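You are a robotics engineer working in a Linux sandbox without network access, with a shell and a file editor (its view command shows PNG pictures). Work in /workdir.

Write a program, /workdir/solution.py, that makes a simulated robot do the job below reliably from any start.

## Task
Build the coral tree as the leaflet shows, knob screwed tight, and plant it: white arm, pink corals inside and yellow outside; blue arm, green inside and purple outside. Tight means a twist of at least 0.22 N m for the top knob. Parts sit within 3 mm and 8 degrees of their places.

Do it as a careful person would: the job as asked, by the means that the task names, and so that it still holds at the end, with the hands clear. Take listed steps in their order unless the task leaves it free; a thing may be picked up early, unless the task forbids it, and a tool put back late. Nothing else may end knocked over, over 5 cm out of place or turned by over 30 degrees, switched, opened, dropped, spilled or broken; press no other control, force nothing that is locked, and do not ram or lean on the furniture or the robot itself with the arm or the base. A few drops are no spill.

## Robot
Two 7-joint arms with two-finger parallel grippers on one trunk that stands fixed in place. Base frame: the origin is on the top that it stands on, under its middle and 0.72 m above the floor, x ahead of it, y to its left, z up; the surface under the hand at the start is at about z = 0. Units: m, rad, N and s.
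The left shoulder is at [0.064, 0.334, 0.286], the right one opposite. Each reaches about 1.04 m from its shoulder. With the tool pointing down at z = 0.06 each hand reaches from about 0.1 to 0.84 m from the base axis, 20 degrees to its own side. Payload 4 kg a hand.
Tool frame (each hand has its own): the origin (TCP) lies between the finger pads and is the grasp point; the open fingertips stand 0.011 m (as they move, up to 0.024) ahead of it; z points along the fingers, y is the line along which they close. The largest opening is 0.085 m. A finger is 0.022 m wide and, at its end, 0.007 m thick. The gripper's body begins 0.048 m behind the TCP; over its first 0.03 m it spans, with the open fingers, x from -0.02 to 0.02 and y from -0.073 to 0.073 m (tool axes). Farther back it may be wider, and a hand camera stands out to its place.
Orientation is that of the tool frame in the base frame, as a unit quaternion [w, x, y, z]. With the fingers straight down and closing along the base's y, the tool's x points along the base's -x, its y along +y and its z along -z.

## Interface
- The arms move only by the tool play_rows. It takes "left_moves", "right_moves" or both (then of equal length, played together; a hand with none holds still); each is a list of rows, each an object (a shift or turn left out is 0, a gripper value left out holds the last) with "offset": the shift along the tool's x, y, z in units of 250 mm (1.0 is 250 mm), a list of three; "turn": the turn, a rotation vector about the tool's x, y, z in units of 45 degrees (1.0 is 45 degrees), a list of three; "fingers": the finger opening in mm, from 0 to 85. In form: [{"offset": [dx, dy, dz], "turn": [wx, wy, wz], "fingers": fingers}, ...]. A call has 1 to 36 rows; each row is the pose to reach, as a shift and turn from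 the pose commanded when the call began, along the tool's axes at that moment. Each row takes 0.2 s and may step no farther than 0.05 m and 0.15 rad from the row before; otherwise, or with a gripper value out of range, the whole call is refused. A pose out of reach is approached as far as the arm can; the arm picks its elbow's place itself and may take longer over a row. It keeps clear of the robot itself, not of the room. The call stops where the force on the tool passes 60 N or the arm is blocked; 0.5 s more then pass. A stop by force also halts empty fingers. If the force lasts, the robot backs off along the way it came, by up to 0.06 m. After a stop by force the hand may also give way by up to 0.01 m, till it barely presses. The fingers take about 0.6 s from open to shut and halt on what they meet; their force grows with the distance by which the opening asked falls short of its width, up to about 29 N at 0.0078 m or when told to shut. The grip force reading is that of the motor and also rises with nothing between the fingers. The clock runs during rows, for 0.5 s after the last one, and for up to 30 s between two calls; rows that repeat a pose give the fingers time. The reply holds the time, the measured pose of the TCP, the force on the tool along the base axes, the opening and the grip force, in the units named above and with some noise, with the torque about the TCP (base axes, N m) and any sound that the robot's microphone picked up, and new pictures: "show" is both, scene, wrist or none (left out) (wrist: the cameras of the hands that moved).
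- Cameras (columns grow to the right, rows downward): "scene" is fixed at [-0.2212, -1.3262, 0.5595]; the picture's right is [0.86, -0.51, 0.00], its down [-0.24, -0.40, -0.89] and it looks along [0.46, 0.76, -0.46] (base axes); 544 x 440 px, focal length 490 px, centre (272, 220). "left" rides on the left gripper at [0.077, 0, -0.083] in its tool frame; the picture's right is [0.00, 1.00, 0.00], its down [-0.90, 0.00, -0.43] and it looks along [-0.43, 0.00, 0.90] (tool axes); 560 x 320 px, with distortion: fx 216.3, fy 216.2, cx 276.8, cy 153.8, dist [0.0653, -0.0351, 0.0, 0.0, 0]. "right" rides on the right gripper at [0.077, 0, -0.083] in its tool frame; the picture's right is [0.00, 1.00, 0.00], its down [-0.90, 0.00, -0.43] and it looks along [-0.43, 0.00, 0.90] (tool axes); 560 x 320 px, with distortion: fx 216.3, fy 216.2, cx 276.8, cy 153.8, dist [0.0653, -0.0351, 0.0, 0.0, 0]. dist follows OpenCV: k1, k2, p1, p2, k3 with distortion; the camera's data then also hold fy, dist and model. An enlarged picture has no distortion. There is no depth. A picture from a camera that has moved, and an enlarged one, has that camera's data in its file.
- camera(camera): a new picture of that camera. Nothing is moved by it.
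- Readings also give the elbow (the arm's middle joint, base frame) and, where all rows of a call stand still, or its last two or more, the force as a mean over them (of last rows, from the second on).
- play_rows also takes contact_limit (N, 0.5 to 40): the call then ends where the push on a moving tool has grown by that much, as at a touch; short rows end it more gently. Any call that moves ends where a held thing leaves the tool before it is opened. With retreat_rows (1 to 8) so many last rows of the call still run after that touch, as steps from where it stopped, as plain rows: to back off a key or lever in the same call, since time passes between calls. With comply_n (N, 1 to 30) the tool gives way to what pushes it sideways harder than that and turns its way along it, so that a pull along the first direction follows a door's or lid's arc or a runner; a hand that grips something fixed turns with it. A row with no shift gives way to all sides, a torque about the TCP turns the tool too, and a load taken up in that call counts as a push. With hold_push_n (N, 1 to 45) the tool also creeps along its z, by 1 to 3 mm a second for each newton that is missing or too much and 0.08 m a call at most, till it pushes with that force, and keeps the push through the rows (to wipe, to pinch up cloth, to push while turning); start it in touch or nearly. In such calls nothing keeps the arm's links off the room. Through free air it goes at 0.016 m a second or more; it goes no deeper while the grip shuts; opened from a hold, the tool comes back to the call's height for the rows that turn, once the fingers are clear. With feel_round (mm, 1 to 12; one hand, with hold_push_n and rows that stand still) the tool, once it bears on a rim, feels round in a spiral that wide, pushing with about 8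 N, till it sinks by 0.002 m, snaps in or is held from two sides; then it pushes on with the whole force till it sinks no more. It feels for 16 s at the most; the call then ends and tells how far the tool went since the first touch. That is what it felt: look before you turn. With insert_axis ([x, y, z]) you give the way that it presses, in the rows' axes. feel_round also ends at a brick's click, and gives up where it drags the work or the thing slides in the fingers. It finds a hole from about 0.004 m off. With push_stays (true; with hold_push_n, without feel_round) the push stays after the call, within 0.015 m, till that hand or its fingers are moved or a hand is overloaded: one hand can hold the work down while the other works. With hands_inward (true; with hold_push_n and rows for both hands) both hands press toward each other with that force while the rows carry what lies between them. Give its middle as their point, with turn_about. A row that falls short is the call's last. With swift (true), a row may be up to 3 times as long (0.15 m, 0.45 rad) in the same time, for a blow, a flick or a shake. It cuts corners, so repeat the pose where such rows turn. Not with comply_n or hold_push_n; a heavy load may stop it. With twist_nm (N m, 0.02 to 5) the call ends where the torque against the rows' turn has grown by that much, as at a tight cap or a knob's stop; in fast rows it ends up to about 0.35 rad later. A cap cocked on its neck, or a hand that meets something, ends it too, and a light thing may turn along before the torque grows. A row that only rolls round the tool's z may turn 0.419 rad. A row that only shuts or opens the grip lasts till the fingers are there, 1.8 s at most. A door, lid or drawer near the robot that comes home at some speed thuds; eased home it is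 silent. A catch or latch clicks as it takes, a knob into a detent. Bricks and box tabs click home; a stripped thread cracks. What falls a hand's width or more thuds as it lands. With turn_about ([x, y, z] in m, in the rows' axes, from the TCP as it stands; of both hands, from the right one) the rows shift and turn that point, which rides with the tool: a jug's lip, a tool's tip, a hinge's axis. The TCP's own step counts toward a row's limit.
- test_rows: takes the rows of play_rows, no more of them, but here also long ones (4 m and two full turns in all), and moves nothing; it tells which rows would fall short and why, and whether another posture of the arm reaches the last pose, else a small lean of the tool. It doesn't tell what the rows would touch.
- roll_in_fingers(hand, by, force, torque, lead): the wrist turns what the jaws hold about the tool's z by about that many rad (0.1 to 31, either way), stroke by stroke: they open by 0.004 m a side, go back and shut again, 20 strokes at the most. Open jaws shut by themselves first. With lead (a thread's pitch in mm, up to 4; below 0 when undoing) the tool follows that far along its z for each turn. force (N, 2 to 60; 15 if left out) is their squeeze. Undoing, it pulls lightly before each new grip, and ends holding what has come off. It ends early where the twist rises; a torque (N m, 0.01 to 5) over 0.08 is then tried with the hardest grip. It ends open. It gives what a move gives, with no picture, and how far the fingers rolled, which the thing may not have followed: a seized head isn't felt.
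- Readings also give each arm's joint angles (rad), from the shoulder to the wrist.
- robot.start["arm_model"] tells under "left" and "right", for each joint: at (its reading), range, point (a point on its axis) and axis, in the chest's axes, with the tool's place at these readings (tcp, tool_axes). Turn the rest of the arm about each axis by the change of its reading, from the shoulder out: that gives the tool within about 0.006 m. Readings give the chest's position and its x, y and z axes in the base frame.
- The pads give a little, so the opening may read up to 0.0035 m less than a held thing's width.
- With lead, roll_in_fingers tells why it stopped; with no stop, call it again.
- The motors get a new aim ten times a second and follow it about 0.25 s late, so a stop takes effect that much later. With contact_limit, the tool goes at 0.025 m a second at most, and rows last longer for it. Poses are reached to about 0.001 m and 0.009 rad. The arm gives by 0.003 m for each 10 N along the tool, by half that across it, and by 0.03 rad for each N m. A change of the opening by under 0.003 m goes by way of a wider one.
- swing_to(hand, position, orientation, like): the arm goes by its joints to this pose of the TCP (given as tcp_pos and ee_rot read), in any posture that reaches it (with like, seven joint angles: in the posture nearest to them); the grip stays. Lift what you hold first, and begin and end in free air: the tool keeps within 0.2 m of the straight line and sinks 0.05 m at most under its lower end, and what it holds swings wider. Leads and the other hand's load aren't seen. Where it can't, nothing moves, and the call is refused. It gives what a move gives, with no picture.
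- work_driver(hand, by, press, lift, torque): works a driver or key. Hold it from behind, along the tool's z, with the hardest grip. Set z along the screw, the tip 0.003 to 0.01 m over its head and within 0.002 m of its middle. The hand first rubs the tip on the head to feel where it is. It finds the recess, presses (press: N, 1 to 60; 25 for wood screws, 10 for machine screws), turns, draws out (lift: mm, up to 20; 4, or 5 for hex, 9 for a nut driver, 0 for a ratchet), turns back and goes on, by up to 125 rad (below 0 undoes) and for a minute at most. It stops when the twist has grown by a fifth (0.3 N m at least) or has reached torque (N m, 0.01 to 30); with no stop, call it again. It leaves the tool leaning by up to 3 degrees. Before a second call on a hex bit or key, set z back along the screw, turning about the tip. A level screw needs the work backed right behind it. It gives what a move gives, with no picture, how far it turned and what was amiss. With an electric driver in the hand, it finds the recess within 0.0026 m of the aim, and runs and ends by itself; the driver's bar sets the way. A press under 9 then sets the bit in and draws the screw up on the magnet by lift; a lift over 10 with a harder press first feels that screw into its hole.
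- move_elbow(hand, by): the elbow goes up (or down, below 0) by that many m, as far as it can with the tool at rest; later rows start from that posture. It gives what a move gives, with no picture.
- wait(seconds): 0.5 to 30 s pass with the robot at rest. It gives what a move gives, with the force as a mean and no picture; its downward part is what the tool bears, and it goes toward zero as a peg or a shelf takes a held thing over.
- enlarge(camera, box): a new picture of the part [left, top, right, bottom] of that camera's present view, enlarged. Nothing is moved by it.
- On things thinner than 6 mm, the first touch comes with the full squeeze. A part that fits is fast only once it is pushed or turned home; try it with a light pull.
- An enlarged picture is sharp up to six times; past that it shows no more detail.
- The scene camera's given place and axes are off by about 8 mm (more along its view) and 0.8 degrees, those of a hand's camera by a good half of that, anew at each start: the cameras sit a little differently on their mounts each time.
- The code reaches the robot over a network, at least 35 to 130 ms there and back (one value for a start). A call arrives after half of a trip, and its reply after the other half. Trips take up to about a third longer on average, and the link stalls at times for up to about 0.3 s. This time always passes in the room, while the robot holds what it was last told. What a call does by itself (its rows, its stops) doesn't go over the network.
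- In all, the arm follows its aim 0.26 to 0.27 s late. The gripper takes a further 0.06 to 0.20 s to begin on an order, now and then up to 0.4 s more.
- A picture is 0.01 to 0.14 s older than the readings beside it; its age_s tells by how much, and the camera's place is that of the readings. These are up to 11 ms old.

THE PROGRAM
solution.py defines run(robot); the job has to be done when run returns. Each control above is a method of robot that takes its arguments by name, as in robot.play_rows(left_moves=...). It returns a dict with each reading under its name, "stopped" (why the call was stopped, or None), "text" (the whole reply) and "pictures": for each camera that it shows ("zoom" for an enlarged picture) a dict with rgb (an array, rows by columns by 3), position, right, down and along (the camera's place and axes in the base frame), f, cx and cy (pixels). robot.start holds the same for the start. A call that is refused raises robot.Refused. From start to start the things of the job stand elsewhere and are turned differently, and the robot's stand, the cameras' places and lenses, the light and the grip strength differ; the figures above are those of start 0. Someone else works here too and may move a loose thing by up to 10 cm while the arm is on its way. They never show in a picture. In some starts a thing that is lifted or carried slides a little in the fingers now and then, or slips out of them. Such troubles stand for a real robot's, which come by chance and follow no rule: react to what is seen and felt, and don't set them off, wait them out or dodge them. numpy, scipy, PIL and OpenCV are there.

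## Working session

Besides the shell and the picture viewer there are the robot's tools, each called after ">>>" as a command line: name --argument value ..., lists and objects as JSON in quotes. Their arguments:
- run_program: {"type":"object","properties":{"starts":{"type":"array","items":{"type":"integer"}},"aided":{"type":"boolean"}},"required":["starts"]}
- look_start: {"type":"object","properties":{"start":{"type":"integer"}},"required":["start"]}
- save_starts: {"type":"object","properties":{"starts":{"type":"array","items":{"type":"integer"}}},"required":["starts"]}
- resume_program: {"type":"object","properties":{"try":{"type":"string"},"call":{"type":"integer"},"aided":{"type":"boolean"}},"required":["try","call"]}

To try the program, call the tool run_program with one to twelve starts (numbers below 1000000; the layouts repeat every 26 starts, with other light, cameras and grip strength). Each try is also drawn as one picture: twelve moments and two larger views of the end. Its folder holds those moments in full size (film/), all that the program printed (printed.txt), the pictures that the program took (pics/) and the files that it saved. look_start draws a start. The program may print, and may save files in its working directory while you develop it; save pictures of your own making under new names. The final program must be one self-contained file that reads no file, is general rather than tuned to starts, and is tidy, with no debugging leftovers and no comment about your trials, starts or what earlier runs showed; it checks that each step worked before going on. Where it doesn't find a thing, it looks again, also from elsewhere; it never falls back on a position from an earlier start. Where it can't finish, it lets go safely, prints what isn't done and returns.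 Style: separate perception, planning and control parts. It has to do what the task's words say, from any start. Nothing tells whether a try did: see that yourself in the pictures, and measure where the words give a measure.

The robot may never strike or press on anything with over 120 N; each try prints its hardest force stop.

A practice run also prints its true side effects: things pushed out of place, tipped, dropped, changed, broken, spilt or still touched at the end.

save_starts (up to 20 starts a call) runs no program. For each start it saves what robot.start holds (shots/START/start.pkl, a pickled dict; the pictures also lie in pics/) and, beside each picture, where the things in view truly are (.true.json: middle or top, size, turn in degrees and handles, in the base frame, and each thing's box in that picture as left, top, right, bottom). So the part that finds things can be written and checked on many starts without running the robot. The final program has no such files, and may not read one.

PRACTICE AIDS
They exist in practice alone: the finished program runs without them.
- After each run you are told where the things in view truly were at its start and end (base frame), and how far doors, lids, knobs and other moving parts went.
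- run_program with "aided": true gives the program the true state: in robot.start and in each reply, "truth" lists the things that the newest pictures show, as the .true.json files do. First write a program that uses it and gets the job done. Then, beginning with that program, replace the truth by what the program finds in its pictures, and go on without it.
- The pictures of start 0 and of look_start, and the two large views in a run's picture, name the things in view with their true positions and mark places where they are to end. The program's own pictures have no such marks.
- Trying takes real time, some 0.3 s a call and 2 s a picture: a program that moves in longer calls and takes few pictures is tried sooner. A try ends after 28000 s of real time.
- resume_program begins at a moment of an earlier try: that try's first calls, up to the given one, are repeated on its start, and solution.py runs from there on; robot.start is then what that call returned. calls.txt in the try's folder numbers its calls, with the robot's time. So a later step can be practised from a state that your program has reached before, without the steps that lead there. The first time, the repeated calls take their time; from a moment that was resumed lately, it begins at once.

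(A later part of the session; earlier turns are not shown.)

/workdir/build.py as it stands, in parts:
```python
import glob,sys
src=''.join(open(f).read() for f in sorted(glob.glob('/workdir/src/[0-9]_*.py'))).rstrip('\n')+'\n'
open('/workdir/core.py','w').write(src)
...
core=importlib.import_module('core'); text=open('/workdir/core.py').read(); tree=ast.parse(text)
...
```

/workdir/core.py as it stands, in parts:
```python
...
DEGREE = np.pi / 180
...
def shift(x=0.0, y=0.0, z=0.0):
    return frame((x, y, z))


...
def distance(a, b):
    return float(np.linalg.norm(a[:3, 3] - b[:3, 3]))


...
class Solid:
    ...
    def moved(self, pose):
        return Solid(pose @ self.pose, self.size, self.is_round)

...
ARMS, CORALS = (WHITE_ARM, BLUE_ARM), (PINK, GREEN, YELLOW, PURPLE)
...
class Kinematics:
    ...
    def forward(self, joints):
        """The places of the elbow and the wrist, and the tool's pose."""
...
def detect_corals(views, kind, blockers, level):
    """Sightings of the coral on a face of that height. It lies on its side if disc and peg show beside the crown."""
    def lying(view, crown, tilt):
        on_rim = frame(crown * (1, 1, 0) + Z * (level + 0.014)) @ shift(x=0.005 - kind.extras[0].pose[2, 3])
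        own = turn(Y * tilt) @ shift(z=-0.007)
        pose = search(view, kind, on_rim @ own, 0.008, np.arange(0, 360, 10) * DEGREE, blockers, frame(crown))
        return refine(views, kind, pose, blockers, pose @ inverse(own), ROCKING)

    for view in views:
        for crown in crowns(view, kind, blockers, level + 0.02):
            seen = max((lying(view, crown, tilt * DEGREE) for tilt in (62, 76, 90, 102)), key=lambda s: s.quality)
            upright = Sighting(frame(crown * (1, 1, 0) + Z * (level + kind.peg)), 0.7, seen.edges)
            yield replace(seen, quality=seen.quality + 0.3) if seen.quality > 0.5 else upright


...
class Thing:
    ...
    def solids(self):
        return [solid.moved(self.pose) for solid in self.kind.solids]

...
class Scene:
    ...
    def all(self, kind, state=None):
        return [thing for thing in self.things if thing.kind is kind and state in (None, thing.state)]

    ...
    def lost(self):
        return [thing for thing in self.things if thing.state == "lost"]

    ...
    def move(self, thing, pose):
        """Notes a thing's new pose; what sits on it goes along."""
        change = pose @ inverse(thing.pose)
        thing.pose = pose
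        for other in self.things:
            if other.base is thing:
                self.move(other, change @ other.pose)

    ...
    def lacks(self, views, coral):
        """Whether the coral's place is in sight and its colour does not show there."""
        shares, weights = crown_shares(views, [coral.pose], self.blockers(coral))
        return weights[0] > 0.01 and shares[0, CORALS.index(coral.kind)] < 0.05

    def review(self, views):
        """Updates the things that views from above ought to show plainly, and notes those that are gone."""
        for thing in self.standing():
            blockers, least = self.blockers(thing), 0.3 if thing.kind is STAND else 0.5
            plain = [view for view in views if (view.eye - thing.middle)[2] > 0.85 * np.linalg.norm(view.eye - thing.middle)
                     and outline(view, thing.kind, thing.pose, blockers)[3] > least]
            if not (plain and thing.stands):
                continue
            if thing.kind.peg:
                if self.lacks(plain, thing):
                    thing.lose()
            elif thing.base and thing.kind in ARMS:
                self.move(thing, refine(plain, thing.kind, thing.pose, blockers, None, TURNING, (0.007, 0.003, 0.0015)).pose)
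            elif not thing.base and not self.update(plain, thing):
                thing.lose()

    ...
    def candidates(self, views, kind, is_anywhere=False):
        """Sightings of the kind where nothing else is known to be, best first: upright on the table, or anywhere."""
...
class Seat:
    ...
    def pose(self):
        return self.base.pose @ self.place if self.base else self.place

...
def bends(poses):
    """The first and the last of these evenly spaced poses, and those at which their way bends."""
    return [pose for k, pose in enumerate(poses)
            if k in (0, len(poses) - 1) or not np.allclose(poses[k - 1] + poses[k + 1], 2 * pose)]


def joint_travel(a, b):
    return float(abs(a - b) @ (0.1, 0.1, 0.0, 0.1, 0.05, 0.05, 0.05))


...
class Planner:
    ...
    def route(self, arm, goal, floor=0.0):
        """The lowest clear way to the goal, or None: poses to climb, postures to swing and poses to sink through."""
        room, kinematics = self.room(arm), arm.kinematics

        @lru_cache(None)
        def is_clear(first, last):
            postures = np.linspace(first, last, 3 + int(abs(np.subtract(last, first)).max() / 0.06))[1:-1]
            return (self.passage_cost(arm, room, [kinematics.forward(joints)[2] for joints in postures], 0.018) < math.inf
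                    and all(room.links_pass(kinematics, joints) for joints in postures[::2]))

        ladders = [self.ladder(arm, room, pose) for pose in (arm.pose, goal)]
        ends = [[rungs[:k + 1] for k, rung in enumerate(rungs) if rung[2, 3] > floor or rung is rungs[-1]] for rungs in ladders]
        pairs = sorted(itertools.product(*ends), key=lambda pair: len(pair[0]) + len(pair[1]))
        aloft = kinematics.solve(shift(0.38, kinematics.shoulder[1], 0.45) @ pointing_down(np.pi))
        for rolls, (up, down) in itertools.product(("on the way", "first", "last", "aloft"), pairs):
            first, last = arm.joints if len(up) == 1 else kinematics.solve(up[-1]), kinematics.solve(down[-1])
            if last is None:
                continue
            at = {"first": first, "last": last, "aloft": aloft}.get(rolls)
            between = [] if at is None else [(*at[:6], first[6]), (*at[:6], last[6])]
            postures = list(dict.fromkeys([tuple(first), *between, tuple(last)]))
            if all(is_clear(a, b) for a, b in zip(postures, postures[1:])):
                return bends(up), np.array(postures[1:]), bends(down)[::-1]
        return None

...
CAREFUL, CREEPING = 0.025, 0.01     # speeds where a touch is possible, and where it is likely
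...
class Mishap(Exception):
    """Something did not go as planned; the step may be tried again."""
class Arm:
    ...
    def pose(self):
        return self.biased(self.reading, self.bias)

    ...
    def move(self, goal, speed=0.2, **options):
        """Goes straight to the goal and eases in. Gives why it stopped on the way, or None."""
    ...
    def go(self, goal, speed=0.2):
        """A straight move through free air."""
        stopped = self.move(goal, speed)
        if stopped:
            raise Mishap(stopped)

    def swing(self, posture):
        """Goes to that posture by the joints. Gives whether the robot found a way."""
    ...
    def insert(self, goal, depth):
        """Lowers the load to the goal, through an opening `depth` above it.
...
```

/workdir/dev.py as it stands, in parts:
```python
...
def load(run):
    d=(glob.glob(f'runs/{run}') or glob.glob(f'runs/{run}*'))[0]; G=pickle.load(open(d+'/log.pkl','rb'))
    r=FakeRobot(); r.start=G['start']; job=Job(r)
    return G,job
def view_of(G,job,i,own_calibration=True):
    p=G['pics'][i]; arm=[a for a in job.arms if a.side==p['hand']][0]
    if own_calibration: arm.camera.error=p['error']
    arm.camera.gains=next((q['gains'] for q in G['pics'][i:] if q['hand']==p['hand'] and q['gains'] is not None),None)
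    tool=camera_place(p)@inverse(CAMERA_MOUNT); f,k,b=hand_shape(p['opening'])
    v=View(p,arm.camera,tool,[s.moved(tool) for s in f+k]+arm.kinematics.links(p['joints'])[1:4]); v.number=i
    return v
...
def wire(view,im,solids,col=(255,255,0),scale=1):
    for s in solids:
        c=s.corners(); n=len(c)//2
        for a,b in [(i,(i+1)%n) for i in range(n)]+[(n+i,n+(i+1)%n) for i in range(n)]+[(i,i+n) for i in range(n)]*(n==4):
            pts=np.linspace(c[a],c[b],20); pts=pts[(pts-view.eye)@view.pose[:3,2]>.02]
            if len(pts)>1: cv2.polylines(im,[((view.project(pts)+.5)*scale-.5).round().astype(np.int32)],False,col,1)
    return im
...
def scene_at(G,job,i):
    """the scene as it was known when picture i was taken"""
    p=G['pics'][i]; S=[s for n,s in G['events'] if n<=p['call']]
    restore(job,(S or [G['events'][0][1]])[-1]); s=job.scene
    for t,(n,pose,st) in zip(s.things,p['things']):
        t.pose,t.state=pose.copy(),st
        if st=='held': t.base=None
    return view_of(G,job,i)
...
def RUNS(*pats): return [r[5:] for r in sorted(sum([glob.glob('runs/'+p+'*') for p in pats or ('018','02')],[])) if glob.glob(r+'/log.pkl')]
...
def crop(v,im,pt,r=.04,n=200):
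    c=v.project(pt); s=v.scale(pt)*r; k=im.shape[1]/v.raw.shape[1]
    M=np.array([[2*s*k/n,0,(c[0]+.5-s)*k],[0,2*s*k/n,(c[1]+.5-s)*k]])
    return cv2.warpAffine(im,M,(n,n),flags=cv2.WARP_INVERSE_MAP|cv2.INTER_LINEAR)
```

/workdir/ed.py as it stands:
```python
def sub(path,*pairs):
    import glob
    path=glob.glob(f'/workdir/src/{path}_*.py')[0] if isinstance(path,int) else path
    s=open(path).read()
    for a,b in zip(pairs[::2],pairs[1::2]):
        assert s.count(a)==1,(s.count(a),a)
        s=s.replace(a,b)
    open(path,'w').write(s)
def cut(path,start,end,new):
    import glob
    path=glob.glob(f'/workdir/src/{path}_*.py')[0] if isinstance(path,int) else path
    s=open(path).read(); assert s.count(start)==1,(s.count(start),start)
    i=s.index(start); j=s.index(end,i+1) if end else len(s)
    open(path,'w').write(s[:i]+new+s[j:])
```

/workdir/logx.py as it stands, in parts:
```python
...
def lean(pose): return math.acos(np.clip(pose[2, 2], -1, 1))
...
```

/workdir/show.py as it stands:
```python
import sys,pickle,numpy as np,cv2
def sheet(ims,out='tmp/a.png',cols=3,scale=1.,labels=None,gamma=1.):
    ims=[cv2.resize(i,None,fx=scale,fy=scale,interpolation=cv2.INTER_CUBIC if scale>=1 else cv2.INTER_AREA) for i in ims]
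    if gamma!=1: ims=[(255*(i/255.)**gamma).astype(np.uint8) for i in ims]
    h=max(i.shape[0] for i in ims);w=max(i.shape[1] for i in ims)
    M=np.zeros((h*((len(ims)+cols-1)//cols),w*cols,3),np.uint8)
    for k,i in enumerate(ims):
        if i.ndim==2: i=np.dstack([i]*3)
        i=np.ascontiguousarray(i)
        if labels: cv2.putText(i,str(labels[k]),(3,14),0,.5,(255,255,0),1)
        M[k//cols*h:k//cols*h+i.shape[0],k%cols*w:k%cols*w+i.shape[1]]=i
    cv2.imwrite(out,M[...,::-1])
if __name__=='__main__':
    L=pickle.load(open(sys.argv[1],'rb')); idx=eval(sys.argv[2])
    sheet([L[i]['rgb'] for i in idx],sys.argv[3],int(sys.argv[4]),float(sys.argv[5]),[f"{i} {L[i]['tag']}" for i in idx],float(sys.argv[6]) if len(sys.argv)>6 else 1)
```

```bash
cd /workdir && cat > tmp/e6.py <<'EOF'
import sys; sys.path.insert(0,'/workdir')
from ed import *
sub(5,'def joint_travel(','''def stages(kinematics, first, last):
    """Postures that divide a swing. The robot would take a way of its own for one that strays or sinks far."""
    way = np.array([kinematics.forward(joints)[2][:3, 3] for joints in np.linspace(first, last, 9)])
    stray = np.linalg.norm(way - np.linspace(way[0], way[-1], 9), axis=1).max()
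    if stray < 0.15 and way[:, 2].min() > way[[0, -1], 2].min() - 0.03:
        return [np.array(last)]
    middle = np.add(first, last) / 2
    return stages(kinematics, first, middle) + stages(kinematics, middle, last)


def joint_travel(''','''            if all(is_clear(a, b) for a, b in zip(postures, postures[1:])):
                return bends(up), np.array(postures[1:]), bends(down)[::-1]
''','''            swings = list(zip(postures, postures[1:]))
            if all(is_clear(*swing) for swing in swings):
                return bends(up), [stage for swing in swings for stage in stages(kinematics, *swing)], bends(down)[::-1]
''')
sub(6,'''        stopped = self.move(goal, speed)
        if stopped:
            raise Mishap(stopped)
''','''        self.expect_no_stop(self.move(goal, speed))

    def expect_no_stop(self, stopped):
        if stopped:
            self.move(shift(z=0.08) @ self.pose, CAREFUL, contact_limit=5)
            raise Mishap("the arm was stopped on its way")
''','''        if stopped:
            raise Mishap(stopped)
        return True
''','''        self.expect_no_stop(stopped)
        return True
''')
sub(4,'if self.lacks(plain, thing):','if not thing.base or self.lacks(plain, thing):')
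sub(3,'(62, 76, 90, 102)','(62, 76, 90, 104, 118)')
EOF
python tmp/e6.py && python build.py logx.py && cat > t38.py <<'EOF'
from dev import *
import core,os
ref=core.refine; Q=[]
def r2(*a,**k):
    s=ref(*a,**k); Q.append(s); return s
core.refine=r2
def cases(pats):
  for run in RUNS(*pats):
    G,job=load(run); L=G['pics']
    for i in (range(36,65,4) if '022' in run else [i for i in range(1,len(L)-1) if 'hunt/inspect' in L[i]['tag'] and 'hunt/inspect' not in L[i-1]['tag']]):
        w=scene_at(G,job,i-1); vs=[view_of(G,job,j) for j in (i,i+1)]; sc=job.scene
        if sc.lost() and sc.lost()[0].kind.peg and (run,i)!=('022_start3',60): yield run,i,sc,vs,sc.lost()[0]
if __name__=='__main__':
  ims=[];lab=[]
  for k in CORALS:
    for c in k.contours: c.cues=os.environ.get('CUES',c.cues)
  for run,i,sc,vs,t in cases(sys.argv[1:]):
    Q.clear(); r=sc.candidates(vs,t.kind,True)[:1]
    if not r: continue
    b=max((s for s in Q if distance(s.pose,r[0].pose)<.05),key=lambda s:s.quality); v=vs[0]
    im=v.raw.copy(); wire(v,im,[x.moved(r[0].pose) for x in t.kind.solids[::2]]) if r[0].pose[2,2]<.9 else 0
    ims.append(crop(v,im,r[0].pose[:3,3],.045,170)); lab.append('%s %d %.2f %.0f'%(run[2]+run[9:],i,b.quality,lean(b.pose)/DEGREE))
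  print(os.environ.get('CUES'),' '.join(l.split()[2] for l in lab))
  sheet(ims,'tmp/a.png',9,1,lab)
EOF
(CUES="white dark" python t38.py 022 024 025; CUES="white slate" python t38.py 022 024 025) & (sleep 100; python t38.py 022 024 025); wait
```

```text
white dark 0.88 0.32 0.37 0.56 0.35 0.70 0.29 0.78 0.93 0.84 0.88 0.78 0.36 0.71 0.81 0.89 0.39 0.36 0.41 0.35 0.36 0.64 0.81 0.89 0.29 0.85 0.81 0.77
None 0.83 0.24 0.28 0.35 0.31 0.62 0.27 0.76 0.89 0.80 0.73 0.75 0.29 0.66 0.73 0.82 0.29 0.24 0.40 0.27 0.34 0.55 0.75 0.82 0.25 0.79 0.73 0.70
white slate 0.83 0.23 0.35 0.36 0.36 0.63 0.30 0.77 0.89 0.81 0.73 0.69 0.31 0.66 0.74 0.95 0.39 0.29 0.41 0.28 0.35 0.63 0.76 0.82 0.24 0.79 0.74 0.70
```

```bash
cd /workdir && ls && wc -l src/*.py && cat build.py && cat src/2_kit.py
```

```text
ba0.py
build.py
core.py
dev.py
dropc.py
dropx.py
ed.py
ev.sh
fit.py
lg.sh
logx.py
mkres.py
mkscenes.py
mock.py
mont.py
ov.py
pics
rect.py
resx.py
rsurvey.py
runs
scenes
sh.py
shots
show.py
solution.py
src
st.py
start0
t1.py
t10.py
t11.py
t12.py
t13.py
t14.py
t15.py
t16.py
t17.py
t18.py
t19.py
t2.py
t20.py
t21.py
t22.py
t23.py
t24.py
t25.py
t26.py
t27.py
t28.py
t29.py
t3.py
t30.py
t31.py
t32.py
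t33.py
t34.py
t35.py
t36.py
t37.py
t38.py
t39.py
t4.py
t5.py
t6.py
t7.py
t8.py
t9.py
tmp
topview.py
xlib.py
   177 src/1_geometry.py
   235 src/2_kit.py
   455 src/3_perception.py
   315 src/4_scene.py
   479 src/5_planning.py
   200 src/6_control.py
   332 src/7_job.py
  2193 total
import glob,sys
src=''.join(open(f).read() for f in sorted(glob.glob('/workdir/src/[0-9]_*.py'))).rstrip('\n')+'\n'
open('/workdir/core.py','w').write(src)
for extra in sys.argv[1:]:
    src+='\n\n'+open(extra).read()
open('/workdir/solution.py','w').write(src)
import ast,builtins,importlib,numpy,re
core=importlib.import_module('core'); text=open('/workdir/core.py').read(); tree=ast.parse(text)
N=list(ast.walk(tree))
stored={n.id for n in N if isinstance(n,ast.Name) and isinstance(n.ctx,ast.Store)}|{n.arg for n in N if isinstance(n,ast.arg)}
defs={n.name for n in N if isinstance(n,(ast.FunctionDef,ast.ClassDef))}
import symtable
def walk(t):
    for s in t.get_symbols():
        if t.get_name()!='top' and s.is_global() and s.is_referenced() and not hasattr(core,s.get_name()) and not hasattr(builtins,s.get_name()): print('UNDEFINED',s.get_name(),'in',t.get_name())
        if 0 and s.is_local() and not s.is_referenced() and not s.get_name().startswith(('_','.','self')) and not any(s.get_name() in d.get_identifiers() for d in desc(t)): print('unused local',s.get_name(),'in',t.get_name())
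    for c in t.get_children(): walk(c)
def desc(t): return [d for c in t.get_children() for d in [c]+desc(c)]
walk(symtable.symtable(text,'core','exec'))
own={n.attr for n in N if isinstance(n,ast.Attribute) and isinstance(n.ctx,ast.Store)}|defs|{n.target.id for n in N if isinstance(n,ast.AnnAssign)}|{'NORMALS'}
lib=set().union(*map(dir,(numpy,numpy.linalg,numpy.ndarray,core.cv2,core.math,core.itertools,core.Rotation,list,dict,set,str)))|{'start','Refused','play_rows','swing_to','enlarge','roll_in_fingers','wait','x','camera','test_rows'}
used={n.attr for n in N if isinstance(n,ast.Attribute) and isinstance(n.ctx,ast.Load)}
for a in used-own-lib: print('UNKNOWN ATTRIBUTE',a)
used|={n.id for n in N if isinstance(n,ast.Name) and isinstance(n.ctx,ast.Load)}
tops={t.id for n in tree.body if isinstance(n,ast.Assign) for x in n.targets for t in ast.walk(x) if isinstance(t,ast.Name)}
u=(own|tops)-used-{'run','__init__','__post_init__'}
if u: print('unused:',*sorted(u))

# ======================================================================================
# The kit, the leaflet's steps and the shape of the robot
# ======================================================================================


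@dataclass(eq=False)
class Contour:
    """A convex shape whose outline shows in a picture: one of its cues is higher inside than outside."""
    corners: np.ndarray
    cues: str                       # names, parted by spaces
    facing: np.ndarray = None       # set for a flat shape, which is seen from this side only
    is_hole: bool = False

    def shows(self, eye, up):
        """Whether it shows to that eye. A face does so only if it is lit from above."""
        if self.facing is None:
            return True
        if not self.is_hole and up @ self.facing < 0.5:
            return False
        sight = eye - self.corners.mean(0)
        return sight @ self.facing > 0.15 * np.linalg.norm(sight)


@dataclass(eq=False)
class Kind:
    """A kind of thing. Its frame lies in the middle of its body's underside, x along the long side."""
    name: str
    size: tuple                     # of the body, which is what the fingers hold
    colour: str
    contours: list
    fits: int = 2                   # in how many turns about z it fits its seat; 0 for any
    is_round: bool = False
    extras: list = field(default_factory=list)      # solids besides the body
    peg: float = 0.0                # length of the peg under the body

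    def __post_init__(self):
        self.solids = [slab(*self.size[:2], 0, self.size[2], is_round=self.is_round)] + self.extras
        self.middle = Z * self.size[2] / 2
        self.corners = np.vstack([solid.corners() for solid in self.solids])
        self.grip_floor = 0.0018 if self.size[2] < 0.02 else max(0.005, self.size[2] - 0.028)
        self.radius = max(np.linalg.norm(c.corners - self.middle, axis=1).max() for c in self.contours)


def through_holes(height, square=True, round_at=(), radius=0.0055, colour="dark"):
    holes = []
    for z, facing in ((height, Z), (0.0, -Z)):
        shapes = [rectangle(0.021, 0.021, z)] * square + [ring(radius, z, x) for x in round_at]
        holes += [Contour(shape, "warm" if colour == "blue" else "dark", facing, is_hole=True) for shape in shapes]
    return holes


def bright_part(name, size, colour, fits, round_at=(), is_round=False):
    """A part whose upper face stands out from its shaded sides."""
    corners = np.vstack([ring(size[0] / 2, z, corners=36) if is_round else rectangle(*size[:2], z) for z in (size[2], 0.0)])
    faces = [Contour(corners[(corners - corners.mean(0)) @ facing > 0], colour, facing)
             for facing in (Z, -Z) + (X, -X, Y, -Y) * (not is_round)]
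    return Kind(name, size, colour, faces + through_holes(size[2], True, round_at, colour=colour), fits, is_round)


def dark_part(name, size, fits, holes, bevel=0.0003):
    """A part of which the silhouette stands out: it is darker or bluer than its shadow."""
    corners = np.vstack([rectangle(size[0] - 2 * bevel, size[1] - 2 * bevel, z) for z in (bevel, size[2] - bevel)])
    return Kind(name, size, "dark", [Contour(corners, "dark slate")] + holes, fits)


@lru_cache(None)
def close_up(kind):
    """The kind as it shows between the fingers: by its top as well as its silhouette, against any background."""
    faces = [contour for contour in kind.contours if not contour.is_hole]
    if faces[0].facing is not None:
        more = [Contour(np.vstack([face.corners for face in faces]), kind.colour + " white dark")]
    else:
        more = [Contour(faces[0].corners[4:], "white dark", Z)] * (kind.colour == "dark")
    return replace(kind, contours=kind.contours + more)


@lru_cache(None)
def peg_hole(colour):
    """The mouth of a hole for a coral's peg in a face of that colour."""
    return Kind("hole", (0.011, 0.011, 0.0), colour, through_holes(0.0, False, (0.0,), colour=colour)[:1], 0, True)


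def coral(colour, height):
    """A coloured crown on a grey disc with a peg. Its frame lies level with the tray's top when it stands there."""
    disc = Contour(np.vstack([ring(0.0137, 0.002), ring(0.0137, 0.012)]), "white")
    peg = Contour(np.vstack([ring(0.0048, 0.002), ring(0.0048, -0.013), ring(0.0035, -0.016)]), "white")
    return Kind(colour + " coral", (0.028, 0.028, 0.008), colour, [disc, peg], 0, True,
                [cylinder(0.027, 0.010, height), cylinder(0.010, -0.016, 0)], peg=0.016)


def rests(kind):
    """The poses in which the kind can lie on a level face: upright, and for a stocky one on its side."""
    is_stocky = kind.size[2] > 0.8 * kind.size[0]
    return [np.eye(4)] + [shift(z=kind.size[0] / 2) @ turn(Y * np.pi / 2)] * is_stocky


PLATE_TOP, POST_TOP, STUD_TOP, PIN_TOP = 0.012, 0.168, 0.185, 0.033
PINS = [(x, y) for x in (-0.072, 0.072) for y in (-0.016, 0.016)]
TRAY_HOLES = [shift(x, y, 0.022) for x in (-0.081, -0.027, 0.027, 0.081) for y in (-0.028, 0.028)]

STAND = Kind("stand", (0.22, 0.13, PLATE_TOP), "slate",
             [Contour(rectangle(0.219, 0.129, PLATE_TOP - 0.0003), "slate", Z),
              Contour(np.vstack([ring(0.004, POST_TOP), ring(0.004, STUD_TOP - 0.001)]), "white")],
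             extras=[slab(0.02, 0.02, 0, POST_TOP), cylinder(0.009, POST_TOP, STUD_TOP)]
             + [cylinder(0.009, 0, PIN_TOP, x, y) for x, y in PINS])
TRAY = dark_part("tray", (0.22, 0.11, 0.022), 2, [], 0.0008)
WEIGHT = dark_part("ballast weight", (0.06, 0.048, 0.016), 2, through_holes(0.016, False, (-0.016, 0.016), 0.005), 0.0005)
SHORT_COLLAR = dark_part("short collar", (0.03, 0.03, 0.025), 4, through_holes(0.025))
LONG_COLLAR = bright_part("long collar", (0.03, 0.03, 0.05), "white", 4)
WHITE_ARM = bright_part("white arm", (0.31, 0.036, 0.012), "white", 2, (-0.13, -0.08, 0.08, 0.13))
BLUE_ARM = bright_part("blue arm", (0.26, 0.036, 0.012), "blue", 2, (-0.11, -0.06, 0.06, 0.11))
TAG = bright_part("number tag", (0.048, 0.048, 0.008), "yellow", 4, is_round=True)
KNOB = Kind("top knob", (0.036, 0.036, 0.035), "orange",
            [Contour(np.vstack([ring(0.0177, 0.0), ring(0.0177, 0.026), ring(0.011, 0.035)]), "orange")], 0, True)
PINK, GREEN, YELLOW, PURPLE = coral("pink", 0.038), coral("green", 0.030), coral("yellow", 0.053), coral("purple", 0.045)
ARMS, CORALS = (WHITE_ARM, BLUE_ARM), (PINK, GREEN, YELLOW, PURPLE)

LEAFLET_WIDTH, LEAFLET_SLOPE = 0.42, 62 * DEGREE
THREAD_LENGTH, THREAD_PITCH = 0.005, 0.001
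TIGHT = 0.22


@dataclass(eq=False)
class Step:
    """A step of the leaflet: a part sinks by `depth` into its seat, which is given in the frame of its base."""
    kind: Kind
    base: Kind
    seat: np.ndarray
    depth: float


def leaflet_steps():
    steps = [Step(WEIGHT, STAND, on_table(x, 0, 90 * DEGREE, PLATE_TOP), PIN_TOP - PLATE_TOP) for x in (-0.072, 0.072)]
    height = PLATE_TOP
    for kind, yaw in ((LONG_COLLAR, 0), (WHITE_ARM, 0), (LONG_COLLAR, 0), (BLUE_ARM, 90), (SHORT_COLLAR, 0), (TAG, 0)):
        steps.append(Step(kind, STAND, on_table(0, 0, yaw * DEGREE, height), STUD_TOP - height))
        height += kind.size[2]
    steps.append(Step(KNOB, STAND, shift(z=height + THREAD_LENGTH), STUD_TOP - height - THREAD_LENGTH))
    for kind, base, x in ((PINK, WHITE_ARM, 0.08), (YELLOW, WHITE_ARM, 0.13),
                          (GREEN, BLUE_ARM, 0.06), (PURPLE, BLUE_ARM, 0.11)):
        steps += [Step(kind, base, shift(side * x, 0, base.size[2]), kind.peg) for side in (-1, 1)]
    return steps


STEPS = leaflet_steps()
KIT = [STAND, TRAY] + [step.kind for step in STEPS]

WIDE_OPEN = 0.085
CAMERA_MOUNT = shift(0.077, 0, -0.0827) @ turn(Y * -25.5 * DEGREE) @ turn(Z * 90 * DEGREE)
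TRUNK = [cylinder(0.11, 0, 0.1), block((-0.12, 0.08), (-0.03, 0.03), (0, 0.105)), rod((0, 0, 0.1), (-0.2, 0, 0.85), 0.06)]


def fingertip(opening):
    """How far the fingertips stand ahead of the TCP: they move on an arc."""
    return 0.05715 * np.sqrt(1 - ((opening / 2 - 0.0052) / 0.05715) ** 2) - 0.0327


def hand_shape(opening):
    """The hand in the tool frame, as three lists of solids: fingers, knuckles, and all behind them."""
    half, tip = opening / 2, fingertip(opening)
    fingers, knuckles = [], []
    for side in (-1, 1):
        fingers += [block((-0.011, 0.011), side * np.add(half, (0, 0.007)), (tip - 0.038, tip)),
                    block((-0.009, 0.009), side * np.add(half, (0.005, 0.0145)), (tip - 0.038, tip - 0.008))]
        knuckles += [block((-0.019, 0.019), side * np.add(half, (0, 0.034)), (tip - 0.054, tip - 0.036)),
                     block((-0.020, 0.020), (side * 0.3 * half, side * min(half + 0.046, 0.075)), (-0.056, tip - 0.050))]
    behind = [block((-0.020, 0.020), (-0.073, 0.073), (-0.100, -0.048)),        # body
              block((-0.055, -0.031), (-0.013, 0.013), (-0.126, -0.084)),       # cable socket
              block((0.067, 0.102), (-0.014, 0.014), (-0.119, -0.083)),         # hand camera
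              block((0.036, 0.072), (-0.010, 0.010), (-0.128, -0.098)),         # its stalk
              block((0.038, 0.081), (-0.047, 0.047), (-0.178, -0.142)),         # housing on the wrist
              cylinder(0.080, -0.150, -0.086)]                                  # coupling
    return fingers, knuckles, behind


class Kinematics:
    """An arm whose shoulder axes meet, as do those of its wrist; with all joints at zero it points straight up."""

    def __init__(self, model, chest):
        placed, points, axes = chest, [], []
        for reading, point, axis in zip(model["at"], model["point"], np.array(model["axis"])):
            points.append(apply(placed, point))
            axes.append(placed[:3, :3] @ axis)
            placed = placed @ frame(point) @ turn(-reading * axis) @ inverse(frame(point))
        tool = placed @ frame(model["tcp"], np.transpose(model["tool_axes"]))
        self.signs = np.sign(np.sum(axes, axis=1))
        self.shoulder = np.r_[points[0][:2], points[1][2]]
        self.lengths = np.diff([points[1][2], points[3][2], points[5][2], tool[2, 3]])
        self.flange = frame(rotation=tool[:3, :3])
        self.low, self.high = np.transpose(model["range"])
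        self.column = cylinder(0.115, 0, self.shoulder[2] + 0.14, *self.shoulder[:2])

    def forward(self, joints):
        """The places of the elbow and the wrist, and the tool's pose."""
        a = self.signs * joints
        pose, places = frame(self.shoulder), []
        for k, length in enumerate(self.lengths):
            pose = pose @ turn(Z * a[2 * k]) @ turn(Y * a[2 * k + 1]) @ shift(z=length)
            places.append(pose[:3, 3])
        return places[0], places[1], pose @ turn(Z * a[6]) @ self.flange

    def wrist(self, tool):
        return tool[:3, 3] - self.lengths[2] * tool[:3, 2]

    def solve(self, tool, near=None):
        """The joint angles that give this pose with the elbow up, or None; `near` keeps the wrist from flipping."""
        upper, fore, _ = self.lengths
        x, y, z = self.wrist(tool) - self.shoulder
        bend = (x * x + y * y + z * z - upper ** 2 - fore ** 2) / (2 * upper * fore)
        if abs(bend) > 0.95:
            return None
        swing, elbow = math.atan2(y, x), math.acos(bend)
        lift = math.atan2(math.hypot(x, y), z) - math.atan2(fore * math.sin(elbow), upper + fore * bend)
        rest = (turn(Z * swing) @ turn(Y * (lift + elbow))).T @ tool @ self.flange.T
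        side = math.copysign(1, rest[0, 2] if near is None else
                             rest[0, 2] * math.cos(near[4]) + rest[1, 2] * math.sin(self.signs[4] * near[4]))
        return self.signs * (swing, lift, 0, elbow, math.atan2(side * rest[1, 2], side * rest[0, 2]),
                             side * math.acos(max(-1, min(1, rest[2, 2]))),
                             math.atan2(side * rest[2, 1], -side * rest[2, 0]))

    def strain(self, joints):
        """A cost that rises near the joints' ends."""
        if joints is None:
            return math.inf
        left = np.minimum(joints - self.low, self.high - joints)
        left[3] = min(left[3], joints[3] - 0.3)
        return math.inf if left.min() < 0.03 else float((np.maximum(1 - left / 0.25, 0) ** 2).sum())

    def links(self, joints):
        """The column, the upper arm and the forearm as solids."""
        elbow, wrist, tool = self.forward(joints)
        ends = np.vstack([np.linspace(self.shoulder, elbow, 4), wrist, apply(tool, -0.15 * Z)])
        return [self.column] + [rod(a, b, 0.1) for a, b in zip(ends, ends[1:])]
```

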